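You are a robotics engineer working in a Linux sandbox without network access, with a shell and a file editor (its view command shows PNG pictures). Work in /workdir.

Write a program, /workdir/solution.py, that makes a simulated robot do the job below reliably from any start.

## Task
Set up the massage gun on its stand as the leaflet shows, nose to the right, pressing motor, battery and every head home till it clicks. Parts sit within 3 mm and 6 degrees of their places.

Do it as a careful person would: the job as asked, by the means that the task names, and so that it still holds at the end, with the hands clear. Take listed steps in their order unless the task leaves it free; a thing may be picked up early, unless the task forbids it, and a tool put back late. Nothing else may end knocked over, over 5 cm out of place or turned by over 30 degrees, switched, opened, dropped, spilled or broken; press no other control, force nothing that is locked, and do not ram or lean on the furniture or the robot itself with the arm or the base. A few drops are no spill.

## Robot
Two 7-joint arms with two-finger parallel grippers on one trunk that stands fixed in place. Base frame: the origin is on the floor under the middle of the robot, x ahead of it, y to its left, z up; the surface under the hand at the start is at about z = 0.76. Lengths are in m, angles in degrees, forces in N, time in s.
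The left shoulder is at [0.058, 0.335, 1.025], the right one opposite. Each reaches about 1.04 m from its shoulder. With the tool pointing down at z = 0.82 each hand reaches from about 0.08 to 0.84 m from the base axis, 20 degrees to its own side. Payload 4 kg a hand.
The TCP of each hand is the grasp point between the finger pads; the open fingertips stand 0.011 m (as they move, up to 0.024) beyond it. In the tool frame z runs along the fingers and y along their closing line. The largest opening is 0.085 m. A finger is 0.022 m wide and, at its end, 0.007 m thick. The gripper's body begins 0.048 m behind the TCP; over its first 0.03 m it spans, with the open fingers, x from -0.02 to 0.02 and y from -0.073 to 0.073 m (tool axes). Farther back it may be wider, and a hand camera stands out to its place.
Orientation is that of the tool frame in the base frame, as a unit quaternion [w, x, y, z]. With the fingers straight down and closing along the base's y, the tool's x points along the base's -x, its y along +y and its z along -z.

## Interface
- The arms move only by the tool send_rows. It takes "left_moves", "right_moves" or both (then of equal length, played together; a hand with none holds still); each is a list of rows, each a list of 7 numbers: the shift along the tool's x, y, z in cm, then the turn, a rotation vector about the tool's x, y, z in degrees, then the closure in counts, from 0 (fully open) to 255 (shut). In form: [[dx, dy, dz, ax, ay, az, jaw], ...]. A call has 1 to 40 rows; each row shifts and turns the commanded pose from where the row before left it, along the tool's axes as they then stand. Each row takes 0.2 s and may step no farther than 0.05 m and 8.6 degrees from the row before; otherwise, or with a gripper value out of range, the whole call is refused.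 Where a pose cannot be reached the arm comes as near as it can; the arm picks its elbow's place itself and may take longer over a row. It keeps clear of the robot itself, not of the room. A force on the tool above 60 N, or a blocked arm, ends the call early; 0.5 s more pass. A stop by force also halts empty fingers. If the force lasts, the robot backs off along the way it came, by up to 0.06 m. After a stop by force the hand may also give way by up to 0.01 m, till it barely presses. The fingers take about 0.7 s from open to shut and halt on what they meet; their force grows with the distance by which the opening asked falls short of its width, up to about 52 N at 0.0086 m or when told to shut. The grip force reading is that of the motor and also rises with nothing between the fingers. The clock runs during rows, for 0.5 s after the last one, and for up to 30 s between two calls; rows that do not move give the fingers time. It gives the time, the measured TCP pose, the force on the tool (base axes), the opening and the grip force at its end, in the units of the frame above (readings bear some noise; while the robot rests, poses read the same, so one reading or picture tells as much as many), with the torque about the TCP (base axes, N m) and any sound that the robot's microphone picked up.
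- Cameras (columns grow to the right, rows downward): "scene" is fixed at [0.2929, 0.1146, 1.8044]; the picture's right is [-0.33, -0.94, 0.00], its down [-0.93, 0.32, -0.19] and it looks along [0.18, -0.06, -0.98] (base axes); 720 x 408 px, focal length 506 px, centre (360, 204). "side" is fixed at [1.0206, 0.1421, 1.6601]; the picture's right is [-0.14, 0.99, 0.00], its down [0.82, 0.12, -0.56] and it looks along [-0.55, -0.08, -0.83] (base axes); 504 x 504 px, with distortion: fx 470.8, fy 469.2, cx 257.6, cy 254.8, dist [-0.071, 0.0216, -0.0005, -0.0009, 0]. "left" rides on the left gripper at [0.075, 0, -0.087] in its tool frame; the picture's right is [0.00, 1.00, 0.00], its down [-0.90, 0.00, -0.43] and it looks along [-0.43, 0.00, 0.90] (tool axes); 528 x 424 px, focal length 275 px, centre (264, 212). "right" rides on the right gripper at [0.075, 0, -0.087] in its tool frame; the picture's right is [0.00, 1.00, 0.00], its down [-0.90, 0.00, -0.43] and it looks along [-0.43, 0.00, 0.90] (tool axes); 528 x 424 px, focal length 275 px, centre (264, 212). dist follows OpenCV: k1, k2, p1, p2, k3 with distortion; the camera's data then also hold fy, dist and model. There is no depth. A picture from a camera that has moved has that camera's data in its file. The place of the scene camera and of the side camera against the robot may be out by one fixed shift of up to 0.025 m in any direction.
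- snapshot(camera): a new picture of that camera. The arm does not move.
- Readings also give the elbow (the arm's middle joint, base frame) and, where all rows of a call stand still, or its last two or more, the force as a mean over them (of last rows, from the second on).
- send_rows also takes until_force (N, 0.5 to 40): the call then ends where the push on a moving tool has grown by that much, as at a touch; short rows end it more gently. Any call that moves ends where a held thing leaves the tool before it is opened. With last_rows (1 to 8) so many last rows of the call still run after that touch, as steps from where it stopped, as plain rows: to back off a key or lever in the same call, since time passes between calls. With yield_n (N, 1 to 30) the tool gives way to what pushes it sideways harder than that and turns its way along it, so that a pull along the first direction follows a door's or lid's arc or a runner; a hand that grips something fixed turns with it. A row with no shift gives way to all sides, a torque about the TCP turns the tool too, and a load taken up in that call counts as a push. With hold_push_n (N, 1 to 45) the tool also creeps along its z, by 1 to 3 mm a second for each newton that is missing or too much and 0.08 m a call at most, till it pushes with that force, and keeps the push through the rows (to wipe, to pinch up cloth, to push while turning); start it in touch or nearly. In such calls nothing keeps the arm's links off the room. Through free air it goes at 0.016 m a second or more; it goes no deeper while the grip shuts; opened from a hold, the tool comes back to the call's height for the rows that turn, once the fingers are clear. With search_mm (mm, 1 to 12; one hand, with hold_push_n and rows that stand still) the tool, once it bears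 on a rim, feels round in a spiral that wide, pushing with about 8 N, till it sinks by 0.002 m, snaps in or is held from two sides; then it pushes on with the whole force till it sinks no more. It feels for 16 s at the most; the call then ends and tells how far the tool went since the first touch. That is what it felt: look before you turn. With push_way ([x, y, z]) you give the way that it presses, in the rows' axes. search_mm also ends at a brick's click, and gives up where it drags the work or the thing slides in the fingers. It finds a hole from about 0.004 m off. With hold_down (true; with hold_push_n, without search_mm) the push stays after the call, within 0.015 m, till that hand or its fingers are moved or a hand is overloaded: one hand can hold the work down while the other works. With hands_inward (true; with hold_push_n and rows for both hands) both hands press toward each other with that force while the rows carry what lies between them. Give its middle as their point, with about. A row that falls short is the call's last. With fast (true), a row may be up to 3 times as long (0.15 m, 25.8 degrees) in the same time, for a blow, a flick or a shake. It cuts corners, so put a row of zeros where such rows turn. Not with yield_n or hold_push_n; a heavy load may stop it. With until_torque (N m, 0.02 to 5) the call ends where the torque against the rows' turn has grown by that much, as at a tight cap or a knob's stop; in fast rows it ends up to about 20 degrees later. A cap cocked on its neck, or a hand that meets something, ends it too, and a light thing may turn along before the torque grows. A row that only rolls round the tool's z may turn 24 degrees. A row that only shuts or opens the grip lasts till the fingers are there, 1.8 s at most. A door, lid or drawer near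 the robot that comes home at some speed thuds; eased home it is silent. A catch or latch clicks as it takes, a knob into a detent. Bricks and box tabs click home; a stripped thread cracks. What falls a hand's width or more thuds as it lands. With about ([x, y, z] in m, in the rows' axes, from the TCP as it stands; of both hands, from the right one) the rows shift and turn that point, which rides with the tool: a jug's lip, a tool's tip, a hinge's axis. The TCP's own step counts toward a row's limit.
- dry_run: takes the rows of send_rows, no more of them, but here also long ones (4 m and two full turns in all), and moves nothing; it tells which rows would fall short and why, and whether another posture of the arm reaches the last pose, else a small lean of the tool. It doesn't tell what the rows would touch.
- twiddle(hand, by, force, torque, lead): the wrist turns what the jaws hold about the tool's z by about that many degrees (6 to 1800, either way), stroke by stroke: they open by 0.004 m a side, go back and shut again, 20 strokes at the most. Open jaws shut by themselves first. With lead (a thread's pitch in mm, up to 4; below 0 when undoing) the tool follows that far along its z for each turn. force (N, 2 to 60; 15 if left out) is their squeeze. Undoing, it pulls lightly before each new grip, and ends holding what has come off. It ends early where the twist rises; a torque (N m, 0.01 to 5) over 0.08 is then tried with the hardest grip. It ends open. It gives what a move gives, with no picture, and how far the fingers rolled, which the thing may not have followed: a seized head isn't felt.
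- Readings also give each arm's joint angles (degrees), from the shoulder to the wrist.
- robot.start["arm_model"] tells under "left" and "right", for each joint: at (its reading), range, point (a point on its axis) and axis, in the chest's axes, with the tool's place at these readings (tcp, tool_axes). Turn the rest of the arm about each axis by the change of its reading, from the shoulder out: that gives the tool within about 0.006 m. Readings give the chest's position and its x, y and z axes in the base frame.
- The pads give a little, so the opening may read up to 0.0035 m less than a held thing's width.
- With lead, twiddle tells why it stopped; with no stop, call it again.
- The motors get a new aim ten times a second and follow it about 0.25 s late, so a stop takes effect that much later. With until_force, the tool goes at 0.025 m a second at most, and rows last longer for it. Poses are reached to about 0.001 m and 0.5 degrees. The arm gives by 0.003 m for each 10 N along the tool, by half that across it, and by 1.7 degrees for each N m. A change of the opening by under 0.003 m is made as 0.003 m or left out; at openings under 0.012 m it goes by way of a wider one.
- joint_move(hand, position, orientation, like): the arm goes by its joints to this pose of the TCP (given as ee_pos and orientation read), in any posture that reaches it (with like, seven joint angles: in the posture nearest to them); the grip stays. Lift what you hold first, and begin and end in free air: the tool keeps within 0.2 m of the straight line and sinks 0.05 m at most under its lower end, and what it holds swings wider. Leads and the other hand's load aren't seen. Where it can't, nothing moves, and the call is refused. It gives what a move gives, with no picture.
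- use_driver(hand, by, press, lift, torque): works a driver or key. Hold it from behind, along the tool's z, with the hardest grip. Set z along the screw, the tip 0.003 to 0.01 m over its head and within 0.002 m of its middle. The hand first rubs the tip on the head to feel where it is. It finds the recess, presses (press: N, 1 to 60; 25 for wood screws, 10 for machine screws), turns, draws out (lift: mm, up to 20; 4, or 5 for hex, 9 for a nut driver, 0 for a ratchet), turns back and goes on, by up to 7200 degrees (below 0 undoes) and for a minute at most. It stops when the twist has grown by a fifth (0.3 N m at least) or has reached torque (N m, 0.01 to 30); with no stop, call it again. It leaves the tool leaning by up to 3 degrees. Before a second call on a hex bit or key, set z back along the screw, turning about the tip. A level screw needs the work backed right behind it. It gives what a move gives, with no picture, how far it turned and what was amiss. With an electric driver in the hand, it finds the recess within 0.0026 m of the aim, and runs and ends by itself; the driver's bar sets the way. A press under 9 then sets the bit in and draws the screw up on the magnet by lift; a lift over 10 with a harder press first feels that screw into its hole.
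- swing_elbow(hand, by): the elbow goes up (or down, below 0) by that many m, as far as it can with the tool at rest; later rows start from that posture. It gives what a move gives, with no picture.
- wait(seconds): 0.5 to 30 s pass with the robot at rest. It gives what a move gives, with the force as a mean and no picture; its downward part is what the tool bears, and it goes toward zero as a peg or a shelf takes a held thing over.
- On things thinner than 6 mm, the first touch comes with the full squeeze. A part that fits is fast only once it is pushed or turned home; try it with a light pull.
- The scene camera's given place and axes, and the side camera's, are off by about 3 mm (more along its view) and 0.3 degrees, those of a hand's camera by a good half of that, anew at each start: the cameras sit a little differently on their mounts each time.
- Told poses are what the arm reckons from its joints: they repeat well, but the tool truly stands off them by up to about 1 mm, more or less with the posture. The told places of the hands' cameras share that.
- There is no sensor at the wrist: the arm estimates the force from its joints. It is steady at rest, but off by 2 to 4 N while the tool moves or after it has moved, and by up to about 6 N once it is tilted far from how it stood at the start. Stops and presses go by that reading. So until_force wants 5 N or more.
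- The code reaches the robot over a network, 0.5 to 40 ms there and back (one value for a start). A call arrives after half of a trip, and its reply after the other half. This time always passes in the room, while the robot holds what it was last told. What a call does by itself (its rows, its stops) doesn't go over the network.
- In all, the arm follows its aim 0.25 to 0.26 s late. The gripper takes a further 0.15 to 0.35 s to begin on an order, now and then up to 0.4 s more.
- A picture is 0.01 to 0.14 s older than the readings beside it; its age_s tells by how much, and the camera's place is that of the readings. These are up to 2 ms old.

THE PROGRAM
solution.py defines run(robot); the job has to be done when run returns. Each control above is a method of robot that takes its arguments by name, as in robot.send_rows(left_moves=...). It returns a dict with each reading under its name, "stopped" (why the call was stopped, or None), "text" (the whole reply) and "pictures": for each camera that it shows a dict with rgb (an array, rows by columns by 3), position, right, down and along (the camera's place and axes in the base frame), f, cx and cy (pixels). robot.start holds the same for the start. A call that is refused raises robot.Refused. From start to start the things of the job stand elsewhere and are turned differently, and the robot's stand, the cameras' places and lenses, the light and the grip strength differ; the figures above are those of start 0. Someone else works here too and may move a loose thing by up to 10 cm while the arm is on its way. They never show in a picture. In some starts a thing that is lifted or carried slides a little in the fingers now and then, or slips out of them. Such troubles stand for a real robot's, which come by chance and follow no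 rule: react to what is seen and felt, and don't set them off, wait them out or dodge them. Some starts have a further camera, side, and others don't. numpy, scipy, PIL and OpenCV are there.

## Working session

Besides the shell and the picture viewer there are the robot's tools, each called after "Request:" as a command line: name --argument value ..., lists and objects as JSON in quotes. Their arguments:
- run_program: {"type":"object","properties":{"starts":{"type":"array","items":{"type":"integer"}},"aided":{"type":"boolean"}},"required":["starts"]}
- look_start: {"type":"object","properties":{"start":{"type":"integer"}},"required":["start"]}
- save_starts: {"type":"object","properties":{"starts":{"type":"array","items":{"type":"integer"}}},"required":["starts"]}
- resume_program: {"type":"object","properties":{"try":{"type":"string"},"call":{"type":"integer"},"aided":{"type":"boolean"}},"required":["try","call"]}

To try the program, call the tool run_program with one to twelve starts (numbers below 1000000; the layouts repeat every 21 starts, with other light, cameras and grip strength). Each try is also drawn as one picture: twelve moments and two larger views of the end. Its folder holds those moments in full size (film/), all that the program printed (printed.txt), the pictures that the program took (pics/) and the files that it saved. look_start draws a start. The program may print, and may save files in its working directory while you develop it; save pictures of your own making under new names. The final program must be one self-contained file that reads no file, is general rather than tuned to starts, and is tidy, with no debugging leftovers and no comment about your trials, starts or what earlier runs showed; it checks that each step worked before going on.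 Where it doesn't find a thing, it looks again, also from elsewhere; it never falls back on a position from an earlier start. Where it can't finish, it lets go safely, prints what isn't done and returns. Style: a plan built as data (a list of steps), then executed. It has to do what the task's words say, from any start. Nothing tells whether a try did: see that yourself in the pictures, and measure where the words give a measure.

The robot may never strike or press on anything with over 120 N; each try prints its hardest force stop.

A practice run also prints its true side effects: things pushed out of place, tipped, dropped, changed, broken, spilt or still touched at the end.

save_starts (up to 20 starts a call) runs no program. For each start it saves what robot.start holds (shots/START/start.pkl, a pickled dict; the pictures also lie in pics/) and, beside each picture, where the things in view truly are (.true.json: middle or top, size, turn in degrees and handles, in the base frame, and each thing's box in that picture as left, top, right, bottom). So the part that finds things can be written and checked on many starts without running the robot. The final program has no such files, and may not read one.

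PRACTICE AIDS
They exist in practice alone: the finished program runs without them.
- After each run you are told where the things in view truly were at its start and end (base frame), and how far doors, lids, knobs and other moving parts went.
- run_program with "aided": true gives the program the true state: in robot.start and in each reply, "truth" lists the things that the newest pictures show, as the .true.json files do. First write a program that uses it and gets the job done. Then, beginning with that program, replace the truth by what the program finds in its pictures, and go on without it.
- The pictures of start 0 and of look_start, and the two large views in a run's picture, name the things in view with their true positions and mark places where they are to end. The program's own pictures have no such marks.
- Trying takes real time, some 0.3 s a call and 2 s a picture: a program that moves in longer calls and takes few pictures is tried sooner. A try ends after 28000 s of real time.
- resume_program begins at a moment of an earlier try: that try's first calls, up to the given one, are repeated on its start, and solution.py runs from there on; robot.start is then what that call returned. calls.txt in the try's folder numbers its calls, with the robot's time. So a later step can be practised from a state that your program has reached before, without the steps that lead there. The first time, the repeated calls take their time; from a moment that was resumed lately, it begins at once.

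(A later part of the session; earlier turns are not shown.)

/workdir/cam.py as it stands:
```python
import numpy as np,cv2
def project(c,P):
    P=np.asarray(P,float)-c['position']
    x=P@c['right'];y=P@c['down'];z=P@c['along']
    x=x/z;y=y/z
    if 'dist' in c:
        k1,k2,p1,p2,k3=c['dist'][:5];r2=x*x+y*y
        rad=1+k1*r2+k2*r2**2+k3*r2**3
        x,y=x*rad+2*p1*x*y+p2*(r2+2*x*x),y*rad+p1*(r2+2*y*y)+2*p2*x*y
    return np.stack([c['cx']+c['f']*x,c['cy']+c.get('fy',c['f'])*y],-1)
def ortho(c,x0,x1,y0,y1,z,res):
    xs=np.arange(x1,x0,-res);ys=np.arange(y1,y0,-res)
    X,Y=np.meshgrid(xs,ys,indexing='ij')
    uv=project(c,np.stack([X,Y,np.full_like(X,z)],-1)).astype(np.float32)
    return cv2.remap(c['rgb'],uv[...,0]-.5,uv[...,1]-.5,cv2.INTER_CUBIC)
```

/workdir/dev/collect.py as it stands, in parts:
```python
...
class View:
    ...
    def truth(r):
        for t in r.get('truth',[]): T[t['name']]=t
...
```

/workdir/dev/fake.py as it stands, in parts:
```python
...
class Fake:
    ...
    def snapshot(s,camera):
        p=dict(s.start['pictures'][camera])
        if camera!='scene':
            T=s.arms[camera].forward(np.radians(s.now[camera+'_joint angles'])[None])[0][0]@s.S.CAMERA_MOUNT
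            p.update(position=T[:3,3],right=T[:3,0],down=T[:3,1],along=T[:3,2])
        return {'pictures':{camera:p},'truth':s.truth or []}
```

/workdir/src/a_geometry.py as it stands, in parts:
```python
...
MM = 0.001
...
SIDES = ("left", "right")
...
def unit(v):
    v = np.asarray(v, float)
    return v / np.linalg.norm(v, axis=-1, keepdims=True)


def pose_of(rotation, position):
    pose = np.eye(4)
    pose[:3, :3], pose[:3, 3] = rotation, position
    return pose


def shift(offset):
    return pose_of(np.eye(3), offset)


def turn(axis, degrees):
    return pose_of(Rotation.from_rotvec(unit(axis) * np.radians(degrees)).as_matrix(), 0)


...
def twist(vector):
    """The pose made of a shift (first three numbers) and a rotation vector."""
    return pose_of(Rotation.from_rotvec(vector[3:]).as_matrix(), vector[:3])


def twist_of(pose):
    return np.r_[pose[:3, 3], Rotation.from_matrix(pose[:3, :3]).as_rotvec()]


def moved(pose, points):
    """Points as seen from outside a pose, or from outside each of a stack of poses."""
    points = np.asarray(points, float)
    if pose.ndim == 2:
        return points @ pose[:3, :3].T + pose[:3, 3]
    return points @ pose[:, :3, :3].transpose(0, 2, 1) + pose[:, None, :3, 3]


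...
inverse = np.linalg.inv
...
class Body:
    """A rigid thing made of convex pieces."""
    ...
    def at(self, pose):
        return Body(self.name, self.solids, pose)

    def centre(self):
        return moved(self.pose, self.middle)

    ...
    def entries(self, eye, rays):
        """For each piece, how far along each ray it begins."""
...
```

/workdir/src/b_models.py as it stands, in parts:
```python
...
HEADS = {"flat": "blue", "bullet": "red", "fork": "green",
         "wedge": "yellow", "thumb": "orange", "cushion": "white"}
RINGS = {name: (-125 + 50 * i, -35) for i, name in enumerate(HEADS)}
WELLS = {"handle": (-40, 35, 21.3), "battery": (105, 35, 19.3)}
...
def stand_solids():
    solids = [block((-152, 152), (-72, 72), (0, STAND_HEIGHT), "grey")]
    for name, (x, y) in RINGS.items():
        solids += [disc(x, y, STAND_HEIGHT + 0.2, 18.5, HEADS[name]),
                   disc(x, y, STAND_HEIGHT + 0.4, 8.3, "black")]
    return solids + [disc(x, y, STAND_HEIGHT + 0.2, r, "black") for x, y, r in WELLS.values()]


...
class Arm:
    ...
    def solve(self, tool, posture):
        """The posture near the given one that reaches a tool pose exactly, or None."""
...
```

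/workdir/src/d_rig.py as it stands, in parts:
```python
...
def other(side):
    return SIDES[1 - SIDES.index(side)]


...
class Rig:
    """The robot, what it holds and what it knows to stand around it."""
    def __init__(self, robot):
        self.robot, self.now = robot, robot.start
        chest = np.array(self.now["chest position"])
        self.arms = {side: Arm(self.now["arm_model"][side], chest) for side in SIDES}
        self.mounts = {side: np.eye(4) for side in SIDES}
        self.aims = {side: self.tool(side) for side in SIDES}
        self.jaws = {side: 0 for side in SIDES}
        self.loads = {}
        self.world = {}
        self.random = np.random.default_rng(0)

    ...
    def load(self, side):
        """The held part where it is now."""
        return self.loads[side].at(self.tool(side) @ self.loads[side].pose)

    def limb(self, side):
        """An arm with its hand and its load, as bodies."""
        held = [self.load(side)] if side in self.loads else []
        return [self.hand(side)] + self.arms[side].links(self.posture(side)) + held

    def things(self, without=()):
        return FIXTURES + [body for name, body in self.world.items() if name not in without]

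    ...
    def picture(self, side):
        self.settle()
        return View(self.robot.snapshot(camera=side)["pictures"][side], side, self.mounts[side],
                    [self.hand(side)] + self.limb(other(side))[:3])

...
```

View /workdir/v/a.png

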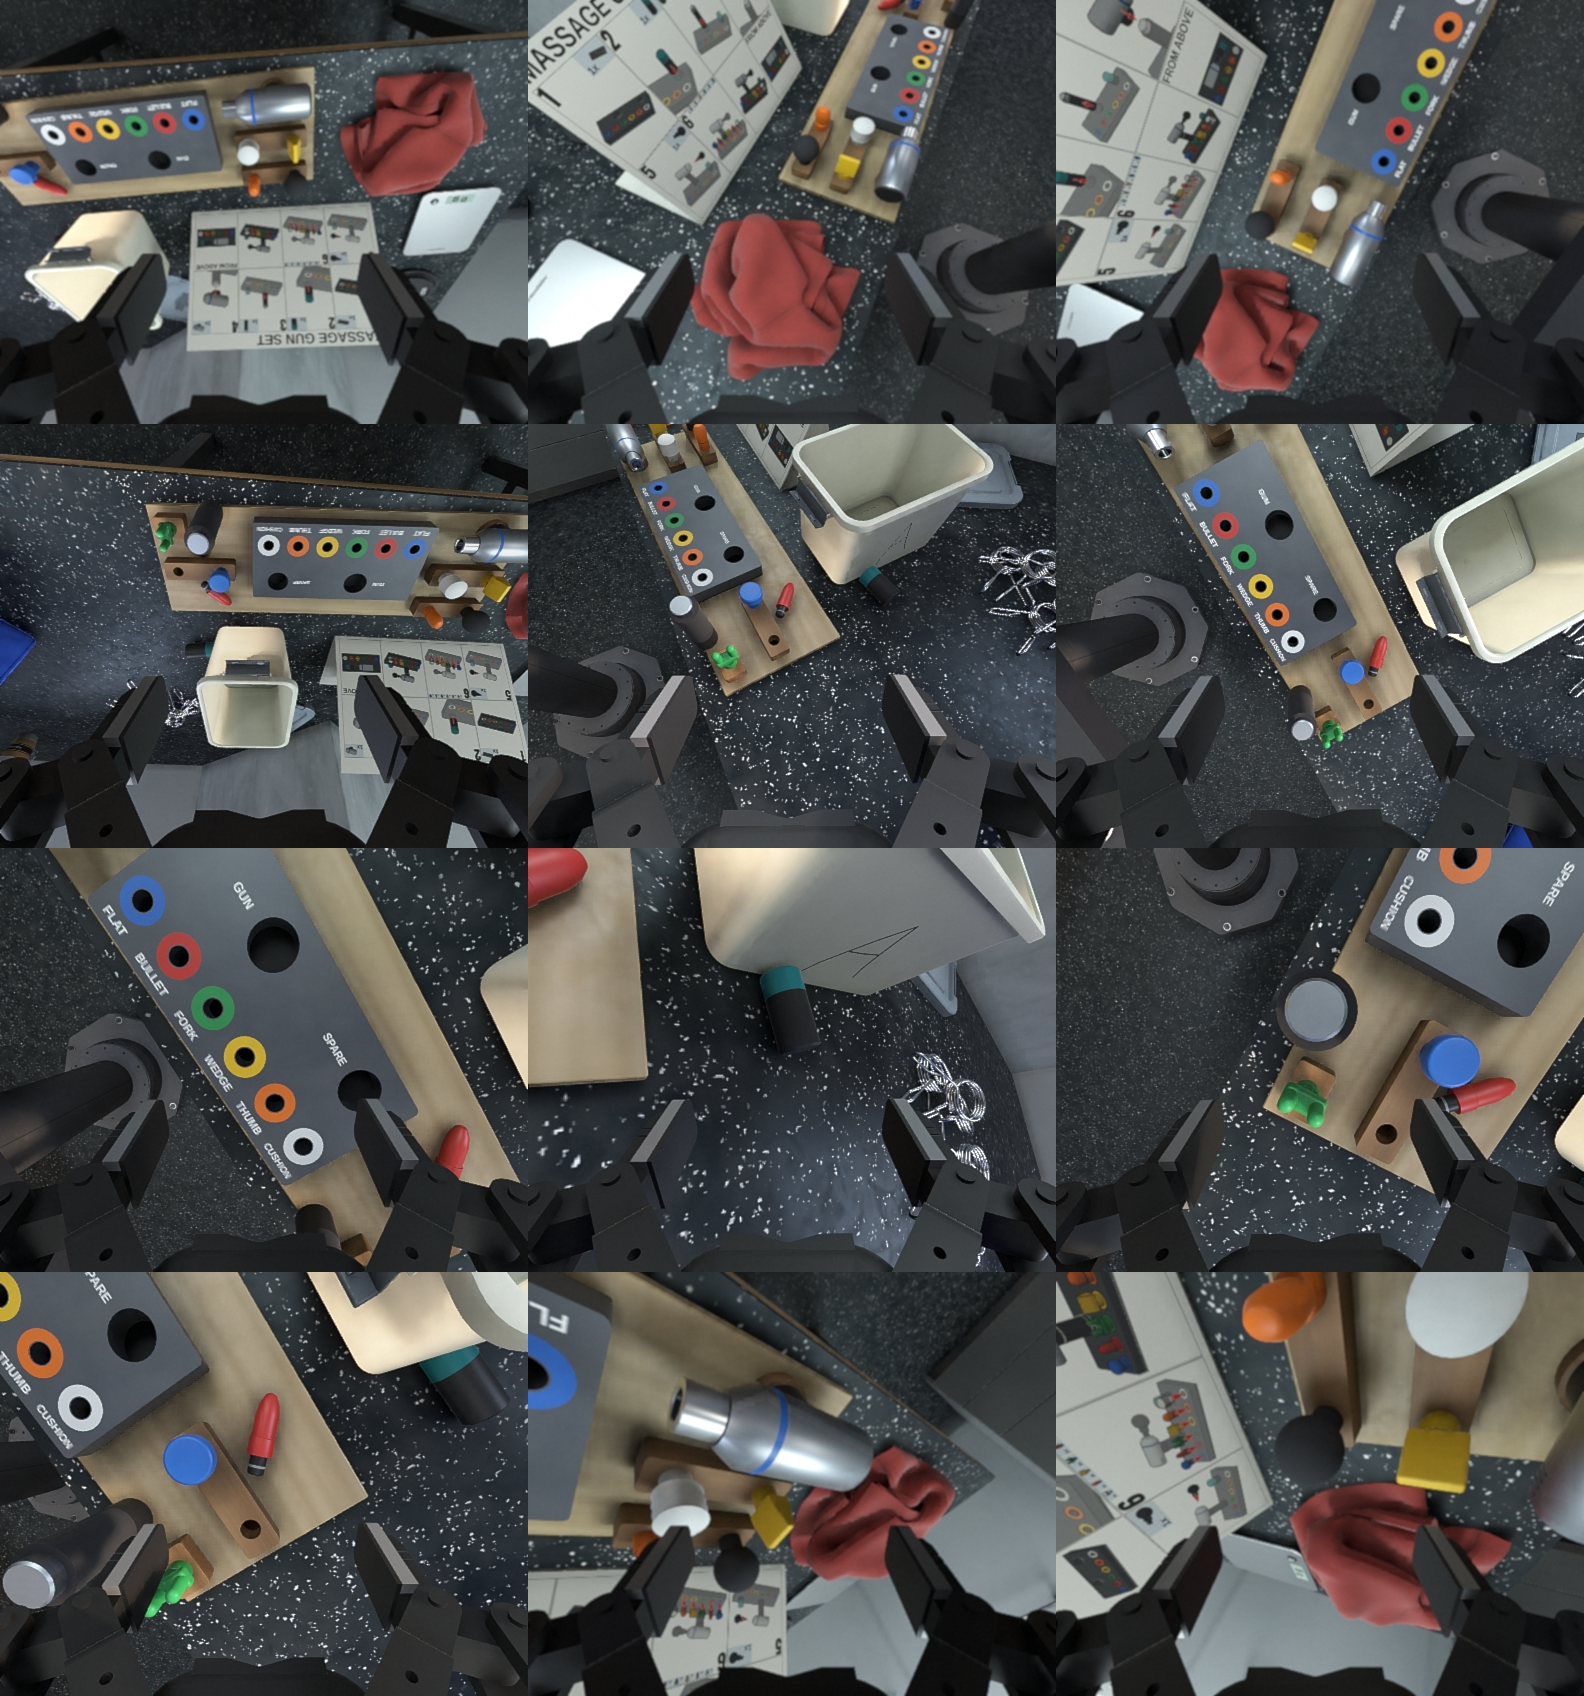

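```bash
cd /workdir; cat > dev/col.py <<'EOF'
import sys,pickle;sys.path[:0]=['/workdir','/workdir/dev']
exec(open('src/a_geometry.py').read()+open('src/b_models.py').read())
import cam,tr
np.set_printoptions(precision=2,suppress=True,linewidth=200)
from collections import defaultdict
D=defaultdict(list)
def sample(p,P,key):
    uv=cam.project(p,P)-.5
    ok=(uv[:,0]>2)&(uv[:,0]<525)&(uv[:,1]>2)&(uv[:,1]<245)
    if ok.sum()<max(1,len(P)*.7): return None
    c=np.median(p['rgb'][uv[ok,1].round().astype(int),uv[ok,0].round().astype(int)],0);D[key].append(c);return c
def do(p,T):
    s=T['gun stand'];S=shift([*s['centre'][:2],.806])@turn(Z,s['yaw'])
    a=np.arange(12)*np.pi/6
    for n,(x,y) in RINGS.items(): sample(p,moved(S,np.c_[x+13.5*np.cos(a),y+13.5*np.sin(a),0*a]*MM),'ring '+HEADS[n])
    g=sample(p,moved(S,np.c_[np.linspace(-100,100,12),0*a,0*a]*MM),'grey')
    if 'drying board' in T:
        b=T['drying board'];B=shift([*b['centre'][:2],.774])@turn(Z,b['yaw'])
        sample(p,moved(B,np.c_[np.linspace(-100,100,12),0*a+90,0*a]*MM),'wood')
        sample(p,moved(B,np.c_[np.linspace(235,265,12),0*a,0*a+24]*MM),'brown')
    for n in ['flat head','bullet head','wedge head','thumb head','cushion head','ball head','gun motor','gun handle']:
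        if n in T: sample(p,np.array([T[n]['centre']])+[0,0,0.015 if T[n]['tilt']<5 else 0],n)
    if 'gun handle' in T: sample(p,np.array([T['gun handle']['centre']])+[0,0,0.062],'spigot')
    return g
for s in range(40):
    st=pickle.load(open(f'shots/{s}/start.pkl','rb'));T=tr.truth(s)
    for c in SIDES:
        if 'gun stand' in T: do(st['pictures'][c],T)
for s in (0,1,2,4):
    L=pickle.load(open(f'runs/009_start{s}/log.pkl','rb'))
    gs=[(l['side'][0],do(l['pic'],L['truth'])) for l in L['log'] if l['side']!='scene']
    print(s,' '.join(f'{a}{g.astype(int)}' for a,g in gs[:8] if g is not None))
for k,v in D.items():
    v=np.array(v,np.float32);h=cv2.cvtColor(v[None]/255,cv2.COLOR_RGB2HSV)[0]
    hue=h[:,0].copy()
    if 'red' in k or 'bullet' in k: hue=(hue+180)%360-180
    f=lambda x:np.percentile(x,[3,15,50,85,97])
    print(f'{k:13s}{len(v):4d} H',f(hue).round(),'S',f(h[:,1]),'V',f(h[:,2]))
EOF
python3 dev/col.py
```

```text
0 l[106 110 124] l[ 95  98 110] l[ 95  98 110] r[135 141 145] r[131 136 143] r[112 115 120] r[110 115 122] r[169 171 185]
1 l[137 147 164] l[104 112 127] l[104 114 129] r[136 150 169] r[130 145 161] r[123 135 154] r[121 137 155] r[191 207 229]
2 l[99 99 98] l[116 115 113] l[91 90 89] r[109 112 110] r[91 93 92] r[97 99 98] r[87 88 87] r[92 94 94]
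4 l[ 89  97 106] l[ 95 103 110] l[82 89 97] r[ 89  97 105] r[ 95 104 112] r[ 90  98 105] r[77 83 91] r[ 92 100 112]
ring blue      83 H [210. 215. 218. 219. 221.] S [0.34 0.53 0.59 0.66 0.69] V [0.51 0.65 0.78 0.89 0.97]
ring red       89 H [-5. -2.  1.  4.  4.] S [0.29 0.48 0.56 0.64 0.73] V [0.57 0.67 0.78 0.92 0.97]
ring green     96 H [130. 134. 141. 147. 155.] S [0.26 0.42 0.49 0.57 0.61] V [0.48 0.55 0.63 0.75 0.8 ]
ring yellow    98 H [43. 47. 48. 56. 60.] S [0.36 0.49 0.61 0.7  0.75] V [0.57 0.79 0.92 1.   1.  ]
grey           85 H [ 35. 146. 214. 225. 241.] S [0.02 0.03 0.13 0.18 0.2 ] V [0.33 0.38 0.46 0.6  0.68]
gun motor      68 H [  0. 180. 205. 215. 221.] S [0.   0.02 0.09 0.15 0.2 ] V [0.47 0.56 0.71 0.96 1.  ]
ring orange    87 H [18. 21. 23. 27. 34.] S [0.28 0.52 0.63 0.72 0.78] V [0.6  0.76 0.9  0.99 1.  ]
ring white     85 H [  0.   0. 196. 229. 284.] S [0.   0.   0.03 0.07 0.1 ] V [0.61 0.83 0.95 1.   1.  ]
brown          58 H [ 16.  25.  28.  30. 225.] S [0.17 0.31 0.38 0.55 0.63] V [0.36 0.46 0.64 0.74 0.87]
flat head      57 H [213. 215. 217. 219. 221.] S [0.43 0.61 0.67 0.71 0.73] V [0.36 0.59 0.76 0.98 1.  ]
bullet head    47 H [-89.  -1.   2.   4.   5.] S [0.16 0.58 0.67 0.77 0.79] V [0.38 0.51 0.69 0.88 0.99]
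gun handle     61 H [  6.  30. 210. 240. 264.] S [0.03 0.06 0.1  0.19 0.23] V [0.09 0.13 0.19 0.31 0.91]
spigot         43 H [  0.  31. 185. 220. 239.] S [0.   0.01 0.06 0.14 0.19] V [0.45 0.57 0.83 1.   1.  ]
wedge head     41 H [43. 45. 47. 50. 62.] S [0.18 0.69 0.8  0.85 0.88] V [0.53 0.55 0.71 0.83 0.95]
cushion head   45 H [ 39.  57. 185. 210. 321.] S [0.01 0.02 0.04 0.06 0.09] V [0.51 0.69 0.84 0.97 1.  ]
wood           47 H [ 36.  37.  42.  47. 223.] S [0.06 0.18 0.24 0.29 0.34] V [0.47 0.6  0.67 0.77 0.84]
thumb head     30 H [22. 22. 23. 25. 25.] S [0.68 0.76 0.82 0.86 0.88] V [0.49 0.54 0.64 0.83 0.94]
ball head      32 H [  0. 124. 210. 227. 264.] S [0.   0.04 0.09 0.15 0.19] V [0.13 0.15 0.2  0.26 0.3 ]
```

```bash
cd /workdir/src && cat > c_vision.py <<'EOF'
# ---------------------------------------------------------------- seeing

# Each paint's hue and its spread in degrees, then its ranges of saturation and of value.
PAINTS = {
    "blue": (218, 16, 0.42, 2, 0.18, 2), "red": (1, 11, 0.38, 2, 0.18, 2),
    "green": (140, 22, 0.3, 2, 0.13, 2), "yellow": (49, 12, 0.45, 2, 0.25, 2),
    "orange": (23, 9, 0.56, 2, 0.25, 2), "teal": (181, 17, 0.3, 2, 0.13, 2),
    "wood": (39, 16, 0.15, 0.62, 0.25, 2), "brown": (27, 9, 0.3, 0.8, 0.12, 2),
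    "cream": (45, 200, -1, 0.36, 0.36, 2), "white": (0, 200, -1, 0.17, 0.42, 2),
    "silver": (0, 200, -1, 0.2, 0.24, 2), "grey": (0, 200, -1, 0.2, 0.1, 0.8),
    "black": (0, 200, -1, 0.4, -1, 0.33),
}
DULL = ("black", "grey", "silver")


def likeness(rgb, paint):
    """How well, from 0 to 1, colours go with a paint."""
    hue, saturation, value = np.moveaxis(cv2.cvtColor(np.ascontiguousarray(rgb), cv2.COLOR_RGB2HSV), -1, 0)
    middle, spread, dullest, fullest, darkest, brightest = PAINTS[paint]
    margins = [(spread - np.abs((hue - middle + 180) % 360 - 180)) / 10,
               (saturation - dullest) / 0.14, (fullest - saturation * np.minimum(1, value / 0.2)) / 0.14,
               (value - darkest) / 0.12, (brightest - value) / 0.16]
    return np.clip(0.5 + np.min(margins, axis=0), 0, 1)


class Lens:
    """What has been learnt about a hand's camera: how it sits and its colour cast."""

    def __init__(self):
        self.mount = np.eye(4)
        self.gains = np.ones(3, np.float32)


class View:
    """A picture, the pose of its camera and the parts of the robot that may be in it."""

    def __init__(self, picture, lens, robot_parts):
        axes = np.column_stack([picture["right"], picture["down"], picture["along"]])
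        self.told = pose_of(Rotation.from_matrix(axes).as_matrix(), picture["position"])
        self.lens, self.robot_parts = lens, robot_parts
        self.error = np.eye(4)
        self.rgb = np.asarray(picture["rgb"], np.float32) / 255
        self.size = np.array(self.rgb.shape[1::-1])
        self.focal = picture["f"]
        self.middle = np.array([picture["cx"], picture["cy"]]) - 0.5

    @property
    def pose(self):
        return self.told @ self.lens.mount @ self.error

    @property
    def eye(self):
        return self.pose[:3, 3]

    def project(self, points):
        local = moved(inverse(self.pose), points)
        return local[..., :2] / np.maximum(local[..., 2:], 1e-3) * self.focal + self.middle

    def inside(self, pixels, border=3):
        return ((pixels > border) & (pixels < self.size - 1 - border)).all(-1)

    def rays(self, pixels):
        return unit(np.c_[(pixels - self.middle) / self.focal, np.ones(len(pixels))]) @ self.pose[:3, :3].T

    def colours(self, pixels):
        pixels = np.clip(pixels, -9, 9999).astype(np.float32)
        return cv2.remap(self.rgb, pixels, None, cv2.INTER_LINEAR, borderMode=cv2.BORDER_REPLICATE) * self.lens.gains

    def mask(self, solids, pose, grow=0):
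        """Where in the picture some pieces lie."""
        mask = np.zeros(self.rgb.shape[:2], np.uint8)
        for solid in solids:
            points = moved(pose, solid.points)
            points = points[(points - self.eye) @ self.pose[:3, 2] > 0.02]
            if len(points) > 2:
                cv2.fillConvexPoly(mask, cv2.convexHull(self.project(points).round().astype(np.int32)), 1)
        return cv2.dilate(mask, np.ones((2 * grow + 1,) * 2, np.uint8)) > 0

    def overhead(self, image, points):
        """An image that goes with the picture, read at a grid of points; NaN where they are unseen."""
        image = image.astype(np.float32)
        for body in self.robot_parts:
            image[self.mask(body.solids, body.pose, 3)] = np.nan
        pixels = np.clip(self.project(points), -9, 9999).astype(np.float32)
        return cv2.remap(image, pixels, None, cv2.INTER_LINEAR, borderValue=(np.nan,) * 3)


def first_hits(bodies, eye, rays):
    """For each ray: how far off the first piece is, and that piece."""
    depths, pieces = [np.full((1, len(rays)), 9.0)], [None]
    for body in bodies:
        towards = body.centre() - eye
        if (towards @ towards - (rays @ towards) ** 2).min() < np.sum((body.high - body.middle) ** 2):
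            depths.append(body.entries(eye, rays))
            pieces += body.solids
    depths = np.vstack(depths)
    return depths.min(0), np.array(pieces)[depths.argmin(0)]


def outline(body, view, others):
    """Points on the visible borders of a body's paints: places, normals in the picture, paints."""
    points, normals, owners = [], [], []
    for solid in body.solids:
        corners = moved(body.pose, solid.points)
        if solid.paint is None or ((corners - view.eye) @ view.pose[:3, 2]).min() < 0.01:
            continue
        pixels = view.project(corners)
        ring = cv2.convexHull(pixels.astype(np.float32), returnPoints=False)[:, 0]
        edges = np.roll(pixels[ring], -1, 0) - pixels[ring]
        lengths = np.linalg.norm(edges, axis=1) + 1e-9
        count = int(np.clip(lengths.sum() / 3, 10, 70))
        marks = np.interp((np.arange(count) + 0.5) / count * lengths.sum(),
                          np.r_[0, np.cumsum(lengths)], np.arange(len(ring) + 1))
        edge, share = marks.astype(int), (marks % 1)[:, None]
        points.append(corners[ring[edge]] * (1 - share) + corners[np.roll(ring, -1)[edge]] * share)
        normals.append(edges[edge][:, ::-1] * [1, -1] / lengths[edge, None])
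        owners += [solid] * count
    if not owners:
        return np.zeros((0, 3)), np.zeros((0, 2)), np.array([])
    points, normals, owners = np.vstack(points), np.vstack(normals), np.array(owners)
    pixels, count = view.project(points), len(points)
    rays = view.rays(np.vstack([pixels - 0.8 * normals, pixels + 1.5 * normals]))
    own_depths, own = first_hits([body], view.eye, rays)
    depths, _ = first_hits(others + view.robot_parts, view.eye, rays)
    paints = np.array([solid.paint for solid in owners])
    beyond = np.array([solid and solid.paint for solid in own[count:]])
    in_front = own_depths[:count] < np.minimum(depths[:count], depths[count:]) + 0.003
    keep = view.inside(pixels) & (own[:count] == owners) & (beyond != paints) & in_front
    return points[keep], normals[keep], paints[keep]


Edges = namedtuple("Edges", "points normals offsets weights evidence")


def find_edges(body, view, others, reach):
    """Where the picture shows a body's outline, searched for up to `reach` m to both sides of it."""
    points, normals, paints = outline(body, view, others)
    if not len(points):
        return Edges(points, normals, *np.zeros((3, 0)))
    scale = view.focal / np.linalg.norm(points - view.eye, axis=1)
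    spread = np.maximum(1.3, reach * scale / 2)[:, None]
    half = int(min(40, 2 * spread.max())) + 5
    steps = np.arange(-half, half + 1.0)
    lines = view.project(points)[:, None] + steps[:, None] * normals[:, None]
    tangents = (normals[:, ::-1] * [1, -1])[:, None]
    colours = (view.colours(lines - 0.8 * tangents) + view.colours(lines + 0.8 * tangents)) / 2
    match = np.zeros(colours.shape[:2], np.float32)
    for paint in set(paints):
        match[paints == paint] = likeness(colours[paints == paint], paint)
    within = (np.roll(match, 2, 1) + np.roll(match, 3, 1)) / 2
    without = (np.roll(match, -2, 1) + np.roll(match, -3, 1)) / 2
    slope = np.linalg.norm(np.roll(colours, -1, 1) - np.roll(colours, 1, 1)
                           + 0.4 * (np.roll(colours, -2, 1) - np.roll(colours, 2, 1)), axis=-1)
    before, after = np.roll(slope, 1, 1), np.roll(slope, -1, 1)
    contrast = np.linalg.norm(np.roll(colours, -2, 1) + np.roll(colours, -3, 1)
                              - np.roll(colours, 2, 1) - np.roll(colours, 3, 1), axis=-1) / 2
    dull = np.isin(paints, DULL)[:, None]
    quality = contrast ** 2 / (contrast ** 2 + 0.1 ** 2) * within * (1 - np.where(dull, 0.6, 0.9) * without)
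    quality *= (slope >= before) & (slope > after) & (np.abs(steps) < half - 2) & view.inside(lines, 1)
    score = quality * np.exp(-0.5 * (steps / spread) ** 2)
    best = np.arange(len(points)), score.argmax(1)
    fine = (after - before)[best] / (2 * np.maximum((2 * slope - before - after)[best], 1e-6))
    evidence = score[best] - (1 - within[:, half]) - np.where(dull[:, 0], 0, (within * without)[:, half])
    return Edges(points, normals, steps[best[1]] + np.clip(fine, -0.5, 0.5), np.sqrt(score * quality)[best], evidence)


def leeway(millimetres, degrees):
    """How far a pose may be out, along and about its own axes."""
    return np.r_[np.broadcast_to(millimetres, 3) * MM, np.radians(np.broadcast_to(degrees, 3))]


FREE, UPRIGHT, STEADY = leeway(15, 25), leeway((15, 15, 2), (1, 1, 25)), leeway((3, 3, 0.3), (0.1, 0.1, 1))
ARM_ERROR, MOUNT_ERROR = leeway(0.6, 0.08), leeway(2, 0.2)
Fit = namedtuple("Fit", "body evidence quality")


def fit(guesses, views, others, reaches, calibrate=False):
    """Moves bodies, each given with its leeway, till their outlines lie on the pictures' edges.

    The views may shift a little too; with `calibrate`, so may the cameras on their mounts.
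    """
    bodies = [body for body, _ in guesses]
    lenses = list(dict.fromkeys(view.lens for view in views)) if calibrate else []
    scales = np.concatenate([give for _, give in guesses] + [ARM_ERROR] * len(views) + [MOUNT_ERROR] * len(lenses))
    state = np.zeros((len(scales) // 6, 6))
    first_view, first_lens = len(bodies), len(bodies) + len(views)
    for i, lens in enumerate(lenses):
        state[first_lens + i] = twist_of(lens.mount)
    for view in views:
        view.error = np.eye(4)
    for reach in reaches:
        rows, offsets, weights, tolerances, evidence = [], [], [], [], [[] for _ in bodies]
        for (b, body), (v, view) in itertools.product(enumerate(bodies), enumerate(views)):
            edges = find_edges(body, view, others + bodies[:b] + bodies[b + 1:], reach)
            local = moved(inverse(view.pose), edges.points)
            slant = -np.sum(edges.normals * local[:, :2], axis=1) / local[:, 2]
            gradient = np.c_[edges.normals, slant] * view.focal / local[:, 2:]
            own = gradient @ view.pose[:3, :3].T @ body.pose[:3, :3]
            row = np.zeros((len(local), len(state), 6))
            row[:, b] = np.c_[own, np.cross(moved(inverse(body.pose), edges.points) - body.middle, own)]
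            row[:, first_view + v] = -np.c_[gradient, np.cross(local, gradient)]
            if calibrate:
                row[:, first_lens + lenses.index(view.lens)] = row[:, first_view + v]
            rows.append(row.reshape(len(local), state.size) * scales)
            offsets.append(edges.offsets)
            weights.append(edges.weights)
            tolerances.append(np.maximum(0.5, reach * view.focal / local[:, 2] / 4))
            evidence[b] += list(edges.evidence)
        rows, offsets, weights, tolerances = map(np.concatenate, (rows, offsets, weights, tolerances))
        step = np.zeros(state.size)
        for widen in (3, 2, 1, 1):
            trust = weights / (1 + ((offsets - rows @ step) / (widen * tolerances)) ** 2) / (2 * tolerances) ** 2
            step = np.linalg.solve(rows.T * trust @ rows + np.eye(state.size),
                                   rows.T * trust @ offsets - state.ravel() / scales)
        step = (step * scales).reshape(-1, 6)
        state += step
        bodies = [body.at(body.pose @ shift(body.middle) @ twist(change) @ shift(-body.middle))
                  for body, change in zip(bodies, step)]
        for view, error in zip(views, state[first_view:]):
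            view.error = twist(error)
        for lens, mount in zip(lenses, state[first_lens:]):
            lens.mount = twist(mount)
    return [Fit(body, np.sum(found), np.sum(found) / max(len(found), 25)) for body, found in zip(bodies, evidence)]


COARSE = (0.016, 0.012, 0.008)
FINE = (0.008, 0.005, 0.003, 0.002, 0.0015, 0.0015)


def best_fit(guesses, views, others, rounds=(COARSE, FINE)):
    """The fit that the pictures bear out best among several guesses at one thing."""
    fits = []
    for reaches in rounds:
        fits = [(fit([guess], views, others, reaches)[0], guess[1]) for guess in guesses]
        fits.sort(key=lambda pair: -pair[0].evidence)
        guesses = [(found.body, give) for found, give in fits[:5]]
    return fits[0][0] if fits else None


EOF
cd /workdir; python3 - <<'EOF'
s=open('src/d_rig.py').read()
s=s.replace("self.mounts = {side: np.eye(4) for side in SIDES}","self.lenses = {side: Lens() for side in SIDES}")
s=s.replace("""View(self.robot.snapshot(camera=side)["pictures"][side], side, self.mounts[side],
                    [self.hand(side)] + self.limb(other(side))[:3])""","""View(self.robot.snapshot(camera=side)["pictures"][side], self.lenses[side], self.in_sight(side))""")
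s=s.replace("""    def things(self, without=()):""","""    def in_sight(self, side):
        \"\"\"What a hand's camera may see of the robot: its own fingers and palm, and the other arm.\"\"\"
        hand = self.hand(side)
        return [Body("fingers", hand.solids[:7], hand.pose)] + self.limb(other(side))[:3]

    def things(self, without=()):""")
open('src/d_rig.py','w').write(s)
EOF
cat > dev/off.py <<'EOF'
# offline helpers: loads the modules, logs and draws overlays
import sys,pickle,glob,time;sys.path[:0]=['/workdir','/workdir/dev']
for _f in sorted(glob.glob('/workdir/src/[a-z]_*.py')): exec(compile(open(_f).read(),_f,'exec'))
np.set_printoptions(precision=2,suppress=True,linewidth=200)
TN={'battery':'spare battery','handle':'gun handle','motor':'gun motor','stand':'gun stand','board':'drying board',**{n:n+' head' for n in list(HEADS)+['ball']}}
def load(path):
    L=pickle.load(open(path,'rb'))
    class R: start=L['start']
    rig=Rig(R);V=[]
    for l in L['log']:
        if l['side']=='scene': continue
        rig.now=l['now'];v=View(l['pic'],rig.lenses[l['side']],rig.in_sight(l['side']));v.tag=l['tag'];v.side=l['side'];V.append(v)
    rig.now=L['start']
    return rig,V,L['truth']
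def draw(view,bodies,others=(),centre=None,half=70,zoom=4,reach=0.002,gam=0.7):
    c=view.project(bodies[0].centre() if centre is None else centre).round().astype(int)
    M=np.array([[zoom,0,(half-c[0])*zoom],[0,zoom,(half-c[1])*zoom]],float)
    im=cv2.warpAffine((view.rgb[:,:,::-1]**gam*255).astype(np.uint8),M,(2*half*zoom,)*2,flags=cv2.INTER_CUBIC)
    for b in bodies:
        e=find_edges(b,view,[o for o in list(others)+list(bodies) if o is not b],reach)
        px=view.project(e.points)
        for p,n,o,w in zip(px,e.normals,e.offsets,e.weights):
            cv2.circle(im,tuple((M@[*p,1]).round().astype(int).tolist()),1,(255,0,255),-1)
            if w>0.15: cv2.circle(im,tuple((M@[*(p+n*o),1]).round().astype(int).tolist()),1,(0,255,0),-1)
    return im
def sheet(ims,cols,name='a'):
    ims=list(ims)+[np.zeros_like(ims[0])]*(-len(ims)%cols)
    cv2.imwrite(f'/workdir/v/{name}.png',np.vstack([np.hstack(ims[i:i+cols]) for i in range(0,len(ims),cols)]))
def tpose(t,z): return shift([*t['centre'][:2],z])@turn(Z,t['yaw'])
def yaw(P): return np.degrees(np.arctan2(P[1,0],P[0,0]))
EOF
cat > dev/t3.py <<'EOF'
exec(open('/workdir/dev/off.py').read())
ims=[]
for s in (0,1,2,4):
    rig,V,T=load(f'runs/009_start{s}/log.pkl')
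    st=Body('stand',stand_solids(),tpose(T['gun stand'],.774)@twist(np.array([.004,-.003,0,0,0,.02])))
    vs=[v for v in V if v.tag in('survey','gun stand')]
    t=time.time();f=fit([(st,leeway((15,15,0.3),(0.05,0.05,10)))],vs,[],COARSE+FINE,calibrate=True)[0]
    print(s,round(time.time()-t,1),f.quality,f.body.pose[:3,3]*1000,yaw(f.body.pose),T['gun stand']['centre'],T['gun stand']['yaw'])
    for k,l in rig.lenses.items(): print('  ',k,twist_of(l.mount)*[1e3,1e3,1e3,57.3,57.3,57.3])
    print('   view err rms',np.sqrt(np.mean([twist_of(v.error)**2 for v in vs],0))*[1e3,1e3,1e3,57.3,57.3,57.3])
    # residual by piece
    res={}
    for v in vs:
        if v.tag!='gun stand': continue
        e=find_edges(f.body,v,[],0.002);loc=moved(inverse(f.body.pose),e.points)/MM;sc=np.linalg.norm(e.points-v.eye,axis=1)/v.focal/MM
        cs={**{n:(x,y) for n,(x,y) in RINGS.items()},**{n:w[:2] for n,w in WELLS.items()}}
        for n,c in cs.items():
            d=np.linalg.norm(loc[:,:2]-c,axis=1)
            for k,m in ((n,(d>12)&(d<23)),('hole',d<12)):
                res.setdefault(k,[]).extend((e.offsets*sc)[m&(e.weights>.2)])
        res.setdefault('edge',[]).extend((e.offsets*sc)[((abs(loc[:,0])>151)|(abs(loc[:,1])>71))&(e.weights>.2)])
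    print('  ',{k:round(float(np.median(r)),2) for k,r in res.items()})
    if s in (1,4): ims+=[draw(v,[f.body],half=110,zoom=3) for v in vs if v.tag=='gun stand'][1::2]
sheet(ims,2)
EOF
python3 dev/t3.py
```

```text
0 0.5 0.7274685050448237 [553.06  41.01 773.93] -90.86022099937395 [0.552, 0.041, 0.79] -91.0
   left [-0.96 -1.28  0.09  0.22 -0.13 -0.16]
   right [-1.    0.4  -0.68 -0.01 -0.07 -0.  ]
   view err rms [0.17 0.19 0.18 0.02 0.02 0.02]
   {'flat': 0.02, 'hole': 0.07, 'bullet': 0.07, 'fork': 0.01, 'wedge': 0.12, 'thumb': 0.11, 'cushion': 0.11, 'handle': -0.13, 'battery': -0.22, 'edge': -0.41}
1 0.5 0.598363592891043 [609.41 -27.81 774.12] -88.5696806918735 [0.608, -0.027, 0.79] -89.0
   left [-1.17  3.27  2.66 -0.04  0.09 -0.1 ]
   right [ 0.77 -1.52 -0.15  0.12 -0.04  0.08]
   view err rms [0.13 0.15 0.2  0.01 0.02 0.01]
   {'flat': 0.07, 'hole': 0.02, 'bullet': 0.06, 'fork': 0.01, 'wedge': 0.16, 'thumb': 0.15, 'cushion': 0.21, 'handle': -0.18, 'battery': -0.29, 'edge': -0.42}
2 0.5 0.7844635505566507 [556.73 -27.82 773.88] -98.3211787825771 [0.556, -0.028, 0.79] -98.0
   left [ 0.09 -0.07 -1.36 -0.11 -0.   -0.04]
   right [-0.91 -0.44 -0.92  0.13 -0.13  0.18]
   view err rms [0.19 0.16 0.14 0.02 0.02 0.02]
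   {'flat': 0.02, 'hole': 0.16, 'bullet': 0.04, 'fork': -0.03, 'wedge': 0.08, 'thumb': 0.09, 'cushion': 0.09, 'handle': -0.1, 'battery': -0.14, 'edge': 0.0}
4 0.5 0.7536154967385655 [610.57 -51.34 773.9 ] -87.58481154560545 [0.61, -0.052, 0.79] -88.0
   left [ 1.82 -0.04 -0.88  0.08 -0.04 -0.02]
   right [ 1.01  0.06 -3.19 -0.15  0.2   0.08]
   view err rms [0.19 0.11 0.13 0.02 0.02 0.02]
   {'flat': 0.05, 'hole': 0.05, 'bullet': 0.08, 'fork': 0.02, 'wedge': 0.15, 'thumb': 0.16, 'cushion': 0.16, 'handle': -0.22, 'battery': -0.33, 'edge': -0.43}
```

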